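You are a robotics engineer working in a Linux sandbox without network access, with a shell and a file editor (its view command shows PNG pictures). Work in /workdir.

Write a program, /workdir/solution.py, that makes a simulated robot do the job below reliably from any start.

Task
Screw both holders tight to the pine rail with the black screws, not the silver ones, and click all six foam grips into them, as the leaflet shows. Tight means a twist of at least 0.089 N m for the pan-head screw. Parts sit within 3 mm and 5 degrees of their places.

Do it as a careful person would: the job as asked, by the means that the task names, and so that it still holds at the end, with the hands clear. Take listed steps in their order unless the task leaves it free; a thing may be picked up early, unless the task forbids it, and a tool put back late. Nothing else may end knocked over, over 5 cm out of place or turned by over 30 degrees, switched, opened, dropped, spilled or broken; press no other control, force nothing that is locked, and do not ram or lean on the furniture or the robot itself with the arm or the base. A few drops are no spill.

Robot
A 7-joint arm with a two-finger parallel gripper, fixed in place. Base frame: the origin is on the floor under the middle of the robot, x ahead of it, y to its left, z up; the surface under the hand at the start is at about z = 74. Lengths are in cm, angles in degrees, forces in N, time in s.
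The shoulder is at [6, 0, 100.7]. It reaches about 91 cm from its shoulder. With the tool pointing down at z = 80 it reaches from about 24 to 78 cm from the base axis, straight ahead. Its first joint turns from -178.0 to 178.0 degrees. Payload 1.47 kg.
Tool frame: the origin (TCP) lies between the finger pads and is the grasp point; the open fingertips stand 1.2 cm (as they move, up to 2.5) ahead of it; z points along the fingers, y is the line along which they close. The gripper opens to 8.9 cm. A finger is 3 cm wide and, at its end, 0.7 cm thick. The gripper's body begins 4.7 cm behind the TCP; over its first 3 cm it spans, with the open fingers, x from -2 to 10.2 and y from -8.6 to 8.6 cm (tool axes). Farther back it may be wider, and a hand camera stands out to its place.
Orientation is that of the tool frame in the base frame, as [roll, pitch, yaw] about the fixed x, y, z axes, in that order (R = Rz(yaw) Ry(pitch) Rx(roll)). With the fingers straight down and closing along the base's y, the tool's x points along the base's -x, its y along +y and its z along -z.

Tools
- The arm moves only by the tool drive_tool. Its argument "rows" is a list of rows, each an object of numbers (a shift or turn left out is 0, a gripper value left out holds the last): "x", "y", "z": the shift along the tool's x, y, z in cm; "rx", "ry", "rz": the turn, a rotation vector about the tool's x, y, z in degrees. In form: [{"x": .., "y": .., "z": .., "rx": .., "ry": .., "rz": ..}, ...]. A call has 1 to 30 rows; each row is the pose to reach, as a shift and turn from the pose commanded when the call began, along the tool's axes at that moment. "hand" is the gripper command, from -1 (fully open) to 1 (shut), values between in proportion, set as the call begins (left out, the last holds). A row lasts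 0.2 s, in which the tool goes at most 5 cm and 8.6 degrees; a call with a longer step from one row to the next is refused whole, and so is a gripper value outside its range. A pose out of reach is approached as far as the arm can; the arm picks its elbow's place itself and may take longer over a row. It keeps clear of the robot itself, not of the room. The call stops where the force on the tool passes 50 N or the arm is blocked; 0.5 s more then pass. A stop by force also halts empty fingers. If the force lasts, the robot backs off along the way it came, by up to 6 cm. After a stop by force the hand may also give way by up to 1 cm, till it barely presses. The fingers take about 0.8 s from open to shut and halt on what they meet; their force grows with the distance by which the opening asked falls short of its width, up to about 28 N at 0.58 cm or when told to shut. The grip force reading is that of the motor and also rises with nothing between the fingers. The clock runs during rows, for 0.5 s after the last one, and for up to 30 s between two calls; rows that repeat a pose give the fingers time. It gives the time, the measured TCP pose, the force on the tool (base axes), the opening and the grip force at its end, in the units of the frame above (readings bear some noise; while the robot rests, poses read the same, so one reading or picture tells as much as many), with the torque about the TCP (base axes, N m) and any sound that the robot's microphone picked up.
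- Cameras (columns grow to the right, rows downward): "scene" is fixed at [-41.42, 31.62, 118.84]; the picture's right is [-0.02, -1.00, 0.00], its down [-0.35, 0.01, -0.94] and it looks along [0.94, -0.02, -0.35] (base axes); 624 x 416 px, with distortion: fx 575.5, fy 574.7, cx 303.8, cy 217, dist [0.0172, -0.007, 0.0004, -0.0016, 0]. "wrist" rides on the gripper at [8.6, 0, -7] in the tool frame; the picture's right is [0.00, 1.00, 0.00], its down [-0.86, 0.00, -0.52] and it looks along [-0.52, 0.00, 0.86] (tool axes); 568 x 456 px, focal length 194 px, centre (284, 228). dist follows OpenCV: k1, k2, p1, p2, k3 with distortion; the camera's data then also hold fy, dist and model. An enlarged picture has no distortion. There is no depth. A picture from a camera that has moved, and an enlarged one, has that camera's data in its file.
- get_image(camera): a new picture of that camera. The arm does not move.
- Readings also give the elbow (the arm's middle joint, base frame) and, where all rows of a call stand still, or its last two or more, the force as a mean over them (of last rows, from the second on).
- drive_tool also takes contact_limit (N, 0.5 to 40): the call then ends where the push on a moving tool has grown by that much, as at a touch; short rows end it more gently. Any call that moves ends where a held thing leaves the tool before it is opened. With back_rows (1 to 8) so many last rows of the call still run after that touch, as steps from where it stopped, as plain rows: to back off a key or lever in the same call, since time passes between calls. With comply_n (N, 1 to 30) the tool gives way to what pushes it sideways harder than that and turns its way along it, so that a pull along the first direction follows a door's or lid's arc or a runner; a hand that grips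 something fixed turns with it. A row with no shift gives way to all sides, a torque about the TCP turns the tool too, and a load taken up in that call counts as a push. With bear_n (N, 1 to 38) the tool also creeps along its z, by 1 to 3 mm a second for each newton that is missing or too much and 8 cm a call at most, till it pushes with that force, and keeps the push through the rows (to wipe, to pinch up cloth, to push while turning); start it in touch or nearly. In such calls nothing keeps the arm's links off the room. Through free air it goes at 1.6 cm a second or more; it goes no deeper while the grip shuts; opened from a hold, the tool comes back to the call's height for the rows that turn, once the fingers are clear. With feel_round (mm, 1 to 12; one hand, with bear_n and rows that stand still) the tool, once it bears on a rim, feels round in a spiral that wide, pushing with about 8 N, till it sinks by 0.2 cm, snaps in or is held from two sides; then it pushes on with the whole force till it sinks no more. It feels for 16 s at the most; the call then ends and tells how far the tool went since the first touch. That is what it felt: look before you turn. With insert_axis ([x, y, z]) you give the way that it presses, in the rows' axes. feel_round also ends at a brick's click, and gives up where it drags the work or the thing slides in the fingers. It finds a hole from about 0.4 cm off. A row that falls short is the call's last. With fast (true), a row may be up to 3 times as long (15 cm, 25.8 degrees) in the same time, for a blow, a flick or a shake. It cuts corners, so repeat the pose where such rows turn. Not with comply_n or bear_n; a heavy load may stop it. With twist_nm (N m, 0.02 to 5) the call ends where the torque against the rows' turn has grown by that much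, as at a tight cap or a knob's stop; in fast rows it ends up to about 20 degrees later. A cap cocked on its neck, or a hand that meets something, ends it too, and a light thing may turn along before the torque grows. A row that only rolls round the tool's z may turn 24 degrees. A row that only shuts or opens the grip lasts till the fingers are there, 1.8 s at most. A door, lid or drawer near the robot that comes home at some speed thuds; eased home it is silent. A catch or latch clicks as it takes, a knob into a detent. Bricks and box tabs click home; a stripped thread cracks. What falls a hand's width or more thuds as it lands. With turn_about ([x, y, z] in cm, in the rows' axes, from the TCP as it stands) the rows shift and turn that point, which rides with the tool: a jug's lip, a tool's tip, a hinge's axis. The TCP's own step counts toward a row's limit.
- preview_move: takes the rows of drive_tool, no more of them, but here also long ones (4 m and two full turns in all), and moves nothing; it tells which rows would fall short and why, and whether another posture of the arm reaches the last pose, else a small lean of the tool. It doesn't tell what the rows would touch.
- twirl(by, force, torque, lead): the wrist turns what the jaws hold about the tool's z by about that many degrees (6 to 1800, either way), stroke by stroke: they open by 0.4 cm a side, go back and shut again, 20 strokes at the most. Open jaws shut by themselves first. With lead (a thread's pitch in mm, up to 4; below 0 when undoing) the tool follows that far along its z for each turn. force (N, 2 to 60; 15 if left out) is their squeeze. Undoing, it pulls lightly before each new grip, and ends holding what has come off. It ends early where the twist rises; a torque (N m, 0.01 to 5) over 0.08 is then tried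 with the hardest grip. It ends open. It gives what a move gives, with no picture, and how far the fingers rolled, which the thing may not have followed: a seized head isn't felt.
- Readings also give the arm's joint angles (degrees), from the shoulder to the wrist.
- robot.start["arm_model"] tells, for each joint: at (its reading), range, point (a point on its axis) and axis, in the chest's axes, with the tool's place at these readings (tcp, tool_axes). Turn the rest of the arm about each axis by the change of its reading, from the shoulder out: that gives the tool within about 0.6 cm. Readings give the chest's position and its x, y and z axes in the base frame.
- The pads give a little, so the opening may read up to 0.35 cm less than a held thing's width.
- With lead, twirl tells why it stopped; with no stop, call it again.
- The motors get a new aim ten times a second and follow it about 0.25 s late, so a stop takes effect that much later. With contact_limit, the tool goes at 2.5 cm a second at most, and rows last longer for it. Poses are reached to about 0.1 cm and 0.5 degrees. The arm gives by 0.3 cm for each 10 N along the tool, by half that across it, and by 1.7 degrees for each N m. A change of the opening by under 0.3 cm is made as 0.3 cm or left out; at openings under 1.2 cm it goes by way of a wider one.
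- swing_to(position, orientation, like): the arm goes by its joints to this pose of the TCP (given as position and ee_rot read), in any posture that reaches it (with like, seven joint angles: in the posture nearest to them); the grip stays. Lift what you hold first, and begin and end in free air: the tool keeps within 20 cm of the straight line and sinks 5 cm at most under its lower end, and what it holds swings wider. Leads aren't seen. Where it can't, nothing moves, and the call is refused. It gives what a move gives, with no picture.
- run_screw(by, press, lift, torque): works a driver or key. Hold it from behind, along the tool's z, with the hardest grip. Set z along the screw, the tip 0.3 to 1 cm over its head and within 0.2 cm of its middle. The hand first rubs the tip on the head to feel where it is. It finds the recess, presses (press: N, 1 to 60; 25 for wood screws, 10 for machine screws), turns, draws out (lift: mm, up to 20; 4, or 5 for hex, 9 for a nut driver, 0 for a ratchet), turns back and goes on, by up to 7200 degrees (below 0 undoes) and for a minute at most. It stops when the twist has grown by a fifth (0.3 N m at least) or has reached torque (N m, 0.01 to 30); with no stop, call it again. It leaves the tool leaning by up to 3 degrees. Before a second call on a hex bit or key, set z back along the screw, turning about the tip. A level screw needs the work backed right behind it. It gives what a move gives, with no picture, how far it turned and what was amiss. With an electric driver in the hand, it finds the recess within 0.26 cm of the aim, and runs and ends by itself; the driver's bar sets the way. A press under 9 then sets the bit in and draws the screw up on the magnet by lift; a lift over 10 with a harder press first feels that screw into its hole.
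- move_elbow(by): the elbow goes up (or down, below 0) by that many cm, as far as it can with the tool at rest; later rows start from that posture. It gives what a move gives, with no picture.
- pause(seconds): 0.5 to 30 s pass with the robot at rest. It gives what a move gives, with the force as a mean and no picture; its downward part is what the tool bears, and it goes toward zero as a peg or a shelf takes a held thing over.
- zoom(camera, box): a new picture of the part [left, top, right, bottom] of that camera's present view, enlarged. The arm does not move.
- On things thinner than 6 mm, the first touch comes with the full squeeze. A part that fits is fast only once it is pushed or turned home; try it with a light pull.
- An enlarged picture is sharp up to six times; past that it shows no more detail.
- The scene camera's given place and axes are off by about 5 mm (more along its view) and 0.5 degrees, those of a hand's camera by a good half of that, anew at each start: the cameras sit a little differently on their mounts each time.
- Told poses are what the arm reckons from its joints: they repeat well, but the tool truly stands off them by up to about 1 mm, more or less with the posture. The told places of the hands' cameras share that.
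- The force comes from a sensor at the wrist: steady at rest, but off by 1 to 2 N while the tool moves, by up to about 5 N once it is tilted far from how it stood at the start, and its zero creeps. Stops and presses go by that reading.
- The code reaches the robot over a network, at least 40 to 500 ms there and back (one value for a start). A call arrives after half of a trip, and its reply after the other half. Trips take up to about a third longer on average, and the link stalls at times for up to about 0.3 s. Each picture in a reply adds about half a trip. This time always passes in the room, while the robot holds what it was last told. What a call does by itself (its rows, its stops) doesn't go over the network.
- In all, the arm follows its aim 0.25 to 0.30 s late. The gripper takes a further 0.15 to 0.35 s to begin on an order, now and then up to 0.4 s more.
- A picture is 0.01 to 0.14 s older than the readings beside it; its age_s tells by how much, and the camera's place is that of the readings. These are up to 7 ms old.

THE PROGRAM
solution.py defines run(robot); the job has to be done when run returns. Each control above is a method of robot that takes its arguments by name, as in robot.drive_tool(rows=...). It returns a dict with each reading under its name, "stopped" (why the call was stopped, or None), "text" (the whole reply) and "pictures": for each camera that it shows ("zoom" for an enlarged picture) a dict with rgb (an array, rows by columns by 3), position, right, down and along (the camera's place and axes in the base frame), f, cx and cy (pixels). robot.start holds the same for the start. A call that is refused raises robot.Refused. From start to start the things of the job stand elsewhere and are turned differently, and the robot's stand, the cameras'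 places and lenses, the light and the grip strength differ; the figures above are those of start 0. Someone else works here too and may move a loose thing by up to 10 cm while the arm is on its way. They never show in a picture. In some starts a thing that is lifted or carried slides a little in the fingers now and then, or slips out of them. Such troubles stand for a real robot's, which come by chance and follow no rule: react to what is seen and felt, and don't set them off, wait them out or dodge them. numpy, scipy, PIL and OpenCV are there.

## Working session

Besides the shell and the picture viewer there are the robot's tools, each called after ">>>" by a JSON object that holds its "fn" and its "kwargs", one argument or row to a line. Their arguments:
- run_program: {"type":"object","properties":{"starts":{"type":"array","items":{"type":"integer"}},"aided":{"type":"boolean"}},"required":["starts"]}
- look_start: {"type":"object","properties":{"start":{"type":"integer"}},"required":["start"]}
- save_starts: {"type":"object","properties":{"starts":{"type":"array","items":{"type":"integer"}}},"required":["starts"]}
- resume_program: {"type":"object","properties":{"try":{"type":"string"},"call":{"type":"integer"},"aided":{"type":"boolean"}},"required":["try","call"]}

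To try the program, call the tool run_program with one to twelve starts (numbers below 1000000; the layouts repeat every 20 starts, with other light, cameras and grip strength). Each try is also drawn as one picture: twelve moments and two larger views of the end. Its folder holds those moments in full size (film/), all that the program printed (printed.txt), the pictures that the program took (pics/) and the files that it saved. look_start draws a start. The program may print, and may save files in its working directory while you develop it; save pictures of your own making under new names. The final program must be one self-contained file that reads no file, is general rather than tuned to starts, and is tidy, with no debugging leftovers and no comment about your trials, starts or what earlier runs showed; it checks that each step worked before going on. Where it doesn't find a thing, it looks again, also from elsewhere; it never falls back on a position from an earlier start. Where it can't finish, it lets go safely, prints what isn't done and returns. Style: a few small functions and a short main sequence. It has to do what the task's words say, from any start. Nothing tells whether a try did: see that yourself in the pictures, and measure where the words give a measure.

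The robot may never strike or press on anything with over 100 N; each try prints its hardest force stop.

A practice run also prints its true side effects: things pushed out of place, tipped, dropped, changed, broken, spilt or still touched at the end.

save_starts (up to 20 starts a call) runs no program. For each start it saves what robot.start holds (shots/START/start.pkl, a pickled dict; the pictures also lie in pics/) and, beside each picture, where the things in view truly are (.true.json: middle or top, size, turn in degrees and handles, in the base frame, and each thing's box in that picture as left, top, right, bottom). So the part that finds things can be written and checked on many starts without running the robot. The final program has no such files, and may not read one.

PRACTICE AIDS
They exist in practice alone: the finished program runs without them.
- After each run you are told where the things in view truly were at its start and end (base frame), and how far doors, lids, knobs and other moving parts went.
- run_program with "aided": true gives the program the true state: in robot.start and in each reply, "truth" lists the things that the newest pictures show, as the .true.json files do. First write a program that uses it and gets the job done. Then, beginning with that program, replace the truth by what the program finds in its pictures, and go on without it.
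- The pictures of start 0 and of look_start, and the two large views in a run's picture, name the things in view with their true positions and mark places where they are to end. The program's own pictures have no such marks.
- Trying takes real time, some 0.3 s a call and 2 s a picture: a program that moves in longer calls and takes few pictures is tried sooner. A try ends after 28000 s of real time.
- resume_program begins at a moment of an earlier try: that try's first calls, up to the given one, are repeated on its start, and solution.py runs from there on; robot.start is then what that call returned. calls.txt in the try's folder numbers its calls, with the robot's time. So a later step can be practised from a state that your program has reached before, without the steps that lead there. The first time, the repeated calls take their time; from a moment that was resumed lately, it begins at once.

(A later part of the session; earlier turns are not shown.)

>>> {"fn": "run_program", "kwargs": {
  "starts": [308],
  "aided": true
}}

```text
start 308: the program ran to its end; ended at 1737 s after 1045 calls; force stops 0; side effects: none; picture: runs/150_start308/film.png
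truly, at the start (base frame, cm): three-slot holder middle [41.2, 12.7, 77.0], turned 91.0 degrees; three-slot holder middle [43.6, -21.0, 77.0], turned -96.0 degrees; foam grip middle [56.5, 29.7, 75.3], turned 43.0 degrees; foam grip middle [47.0, 39.9, 75.3], turned -109.0 degrees; foam grip middle [55.4, 36.4, 75.3], turned -12.0 degrees; foam grip middle [64.8, 38.7, 75.3], turned -175.0 degrees; foam grip middle [68.2, 29.0, 75.3], turned -33.0 degrees; foam grip middle [66.7, -6.1, 75.3], turned 9.0 degrees; pan-head screw middle [46.4, -45.2, 74.3], turned -167.0 degrees; pan-head screw middle [49.1, -20.4, 74.3], turned 156.0 degrees; pan-head screw middle [48.4, -38.6, 74.3], turned -156.0 degrees; rack top rail middle [57.0, -7.3, 75.9], turned -90.0 degrees; electric cross screwdriver middle [57.6, -42.8, 89.9], turned -66.0 degrees; way bar (green end pushed in: it drives in; red: o middle [57.2, -43.0, 84.8], slid to 0.5 (shut -0.5, open 0.5); leaflet middle [84.0, -1.4, 87.3], turned -92.0 degrees
truly, at the end (base frame, cm): three-slot holder middle [56.9, 4.3, 80.5], turned 90.0 degrees; three-slot holder middle [57.0, -18.7, 80.5], turned -90.0 degrees; foam grip middle [56.9, 4.3, 81.2], turned -90.0 degrees; foam grip middle [57.0, -23.9, 81.2], turned -90.0 degrees; foam grip middle [56.9, -13.5, 81.2], turned -90.0 degrees; foam grip middle [57.0, -18.7, 81.2], turned -91.0 degrees; foam grip middle [56.9, -0.9, 81.2], turned -91.0 degrees; foam grip middle [56.9, 9.5, 81.2], turned 90.0 degrees; pan-head screw middle [56.9, -5.0, 77.4], turned 69.0 degrees; pan-head screw middle [56.9, -28.0, 77.4], turned -175.0 degrees; pan-head screw middle [56.9, -9.4, 77.4], turned -10.0 degrees; rack top rail middle [56.9, -7.2, 75.9], turned -90.0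 degrees; electric cross screwdriver middle [57.6, -42.6, 89.9], turned -66.0 degrees; screw block middle [42.0, -40.8, 75.1], turned -90.0 degrees; leaflet middle [84.0, -1.4, 87.3], turned -92.0 degrees; electric cross screwdriver shaft middle [57.7, -42.7, 79.5], turned to -8933.3 degrees (shut 0.0, open 360.0)
truly, parts that move: way bar (green end pushed in: it drives in; red: o slides from -5 (shut) to 5 (open) mm: 5 at the start, 5 to 5 on the way, 5 at the end; electric cross screwdriver shaft turns from 0 (shut) to 360 (open) degrees: 0 at the start, -8933.3 to 0 on the way, -8933.3 at the end
Trouble: the screw is not in the fingers as it should be.
Trouble: the holder has shifted in the fingers.
    339 STOPPED stopped in row 11: the held thing left the tool; the commanded pose is now the measured one
Trouble: stopped in row 11: the held thing left the tool; the commanded pose is now the measured one.
Trouble: the screw is not in the fingers as it should be.
```

```bash
cd /workdir && cp dev/final_v4.py solution.py && d=runs/150_start308 && grep -n -B6 -A2 "STOPPED\|does not sink" $d/log.txt | grep -v scores | cut -c1-170 | head -50
```

```text
62-  fit 322 holder 2 0.84 [ 0.02 -0.17 -0.07] [-1.  0.  0.] err [ 0.04 -0.19 -0.04] tilt 0 yaw 0
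63-  seated [-0.02 -0.05 -0.01 -0.05] [ 0.02  0.02 -0.03]
64-STAGE seat_holder 1 call 322 time 435.6 cpu 24
65-  fit 328 screw 2 0.85 [-0.29  0.2  -1.13] [-170.   -0.   27.] err [ 0.08 -0.1   0.16] tilt 81 yaw 21
66-  fit 332 screw 1 0.85 [0.01 0.   0.06] [ 0. -0. -0.] err [ 0.13 -0.13  0.16] tilt 81 yaw 21
67-  lowered -0.1
68:    339 STOPPED stopped in row 11: the held thing left the tool; the commanded pose is now the measured one
69-Trouble: stopped in row 11: the held thing left the tool; the commanded pose is now the measured one.
```

```bash
cd /workdir && cmp solution.py runs/149_start337/solution.py && cmp solution.py runs/147_start251/solution.py && echo "solution.py is the file that ran the 24 tries"; grep -c -i "debug\|truth\|pickle\|open(" solution.py; echo "not done:"; grep -l "Not done" runs/14[79]_start*/printed.txt | wc -l; echo "slips/drops/bad grips:"; grep -l "left the tool\|not in the fingers\|shifted in the fingers" runs/14[79]_start*/printed.txt | wc -l; echo "left the tool:"; grep -l "left the tool" runs/14[79]_start*/printed.txt | wc -l; echo "no sink:"; grep -l "does not sink" runs/14[79]_start*/printed.txt | wc -l
```

```text
solution.py is the file that ran the 24 tries
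0
not done:
0
slips/drops/bad grips:
8
left the tool:
5
no sink:
3
```

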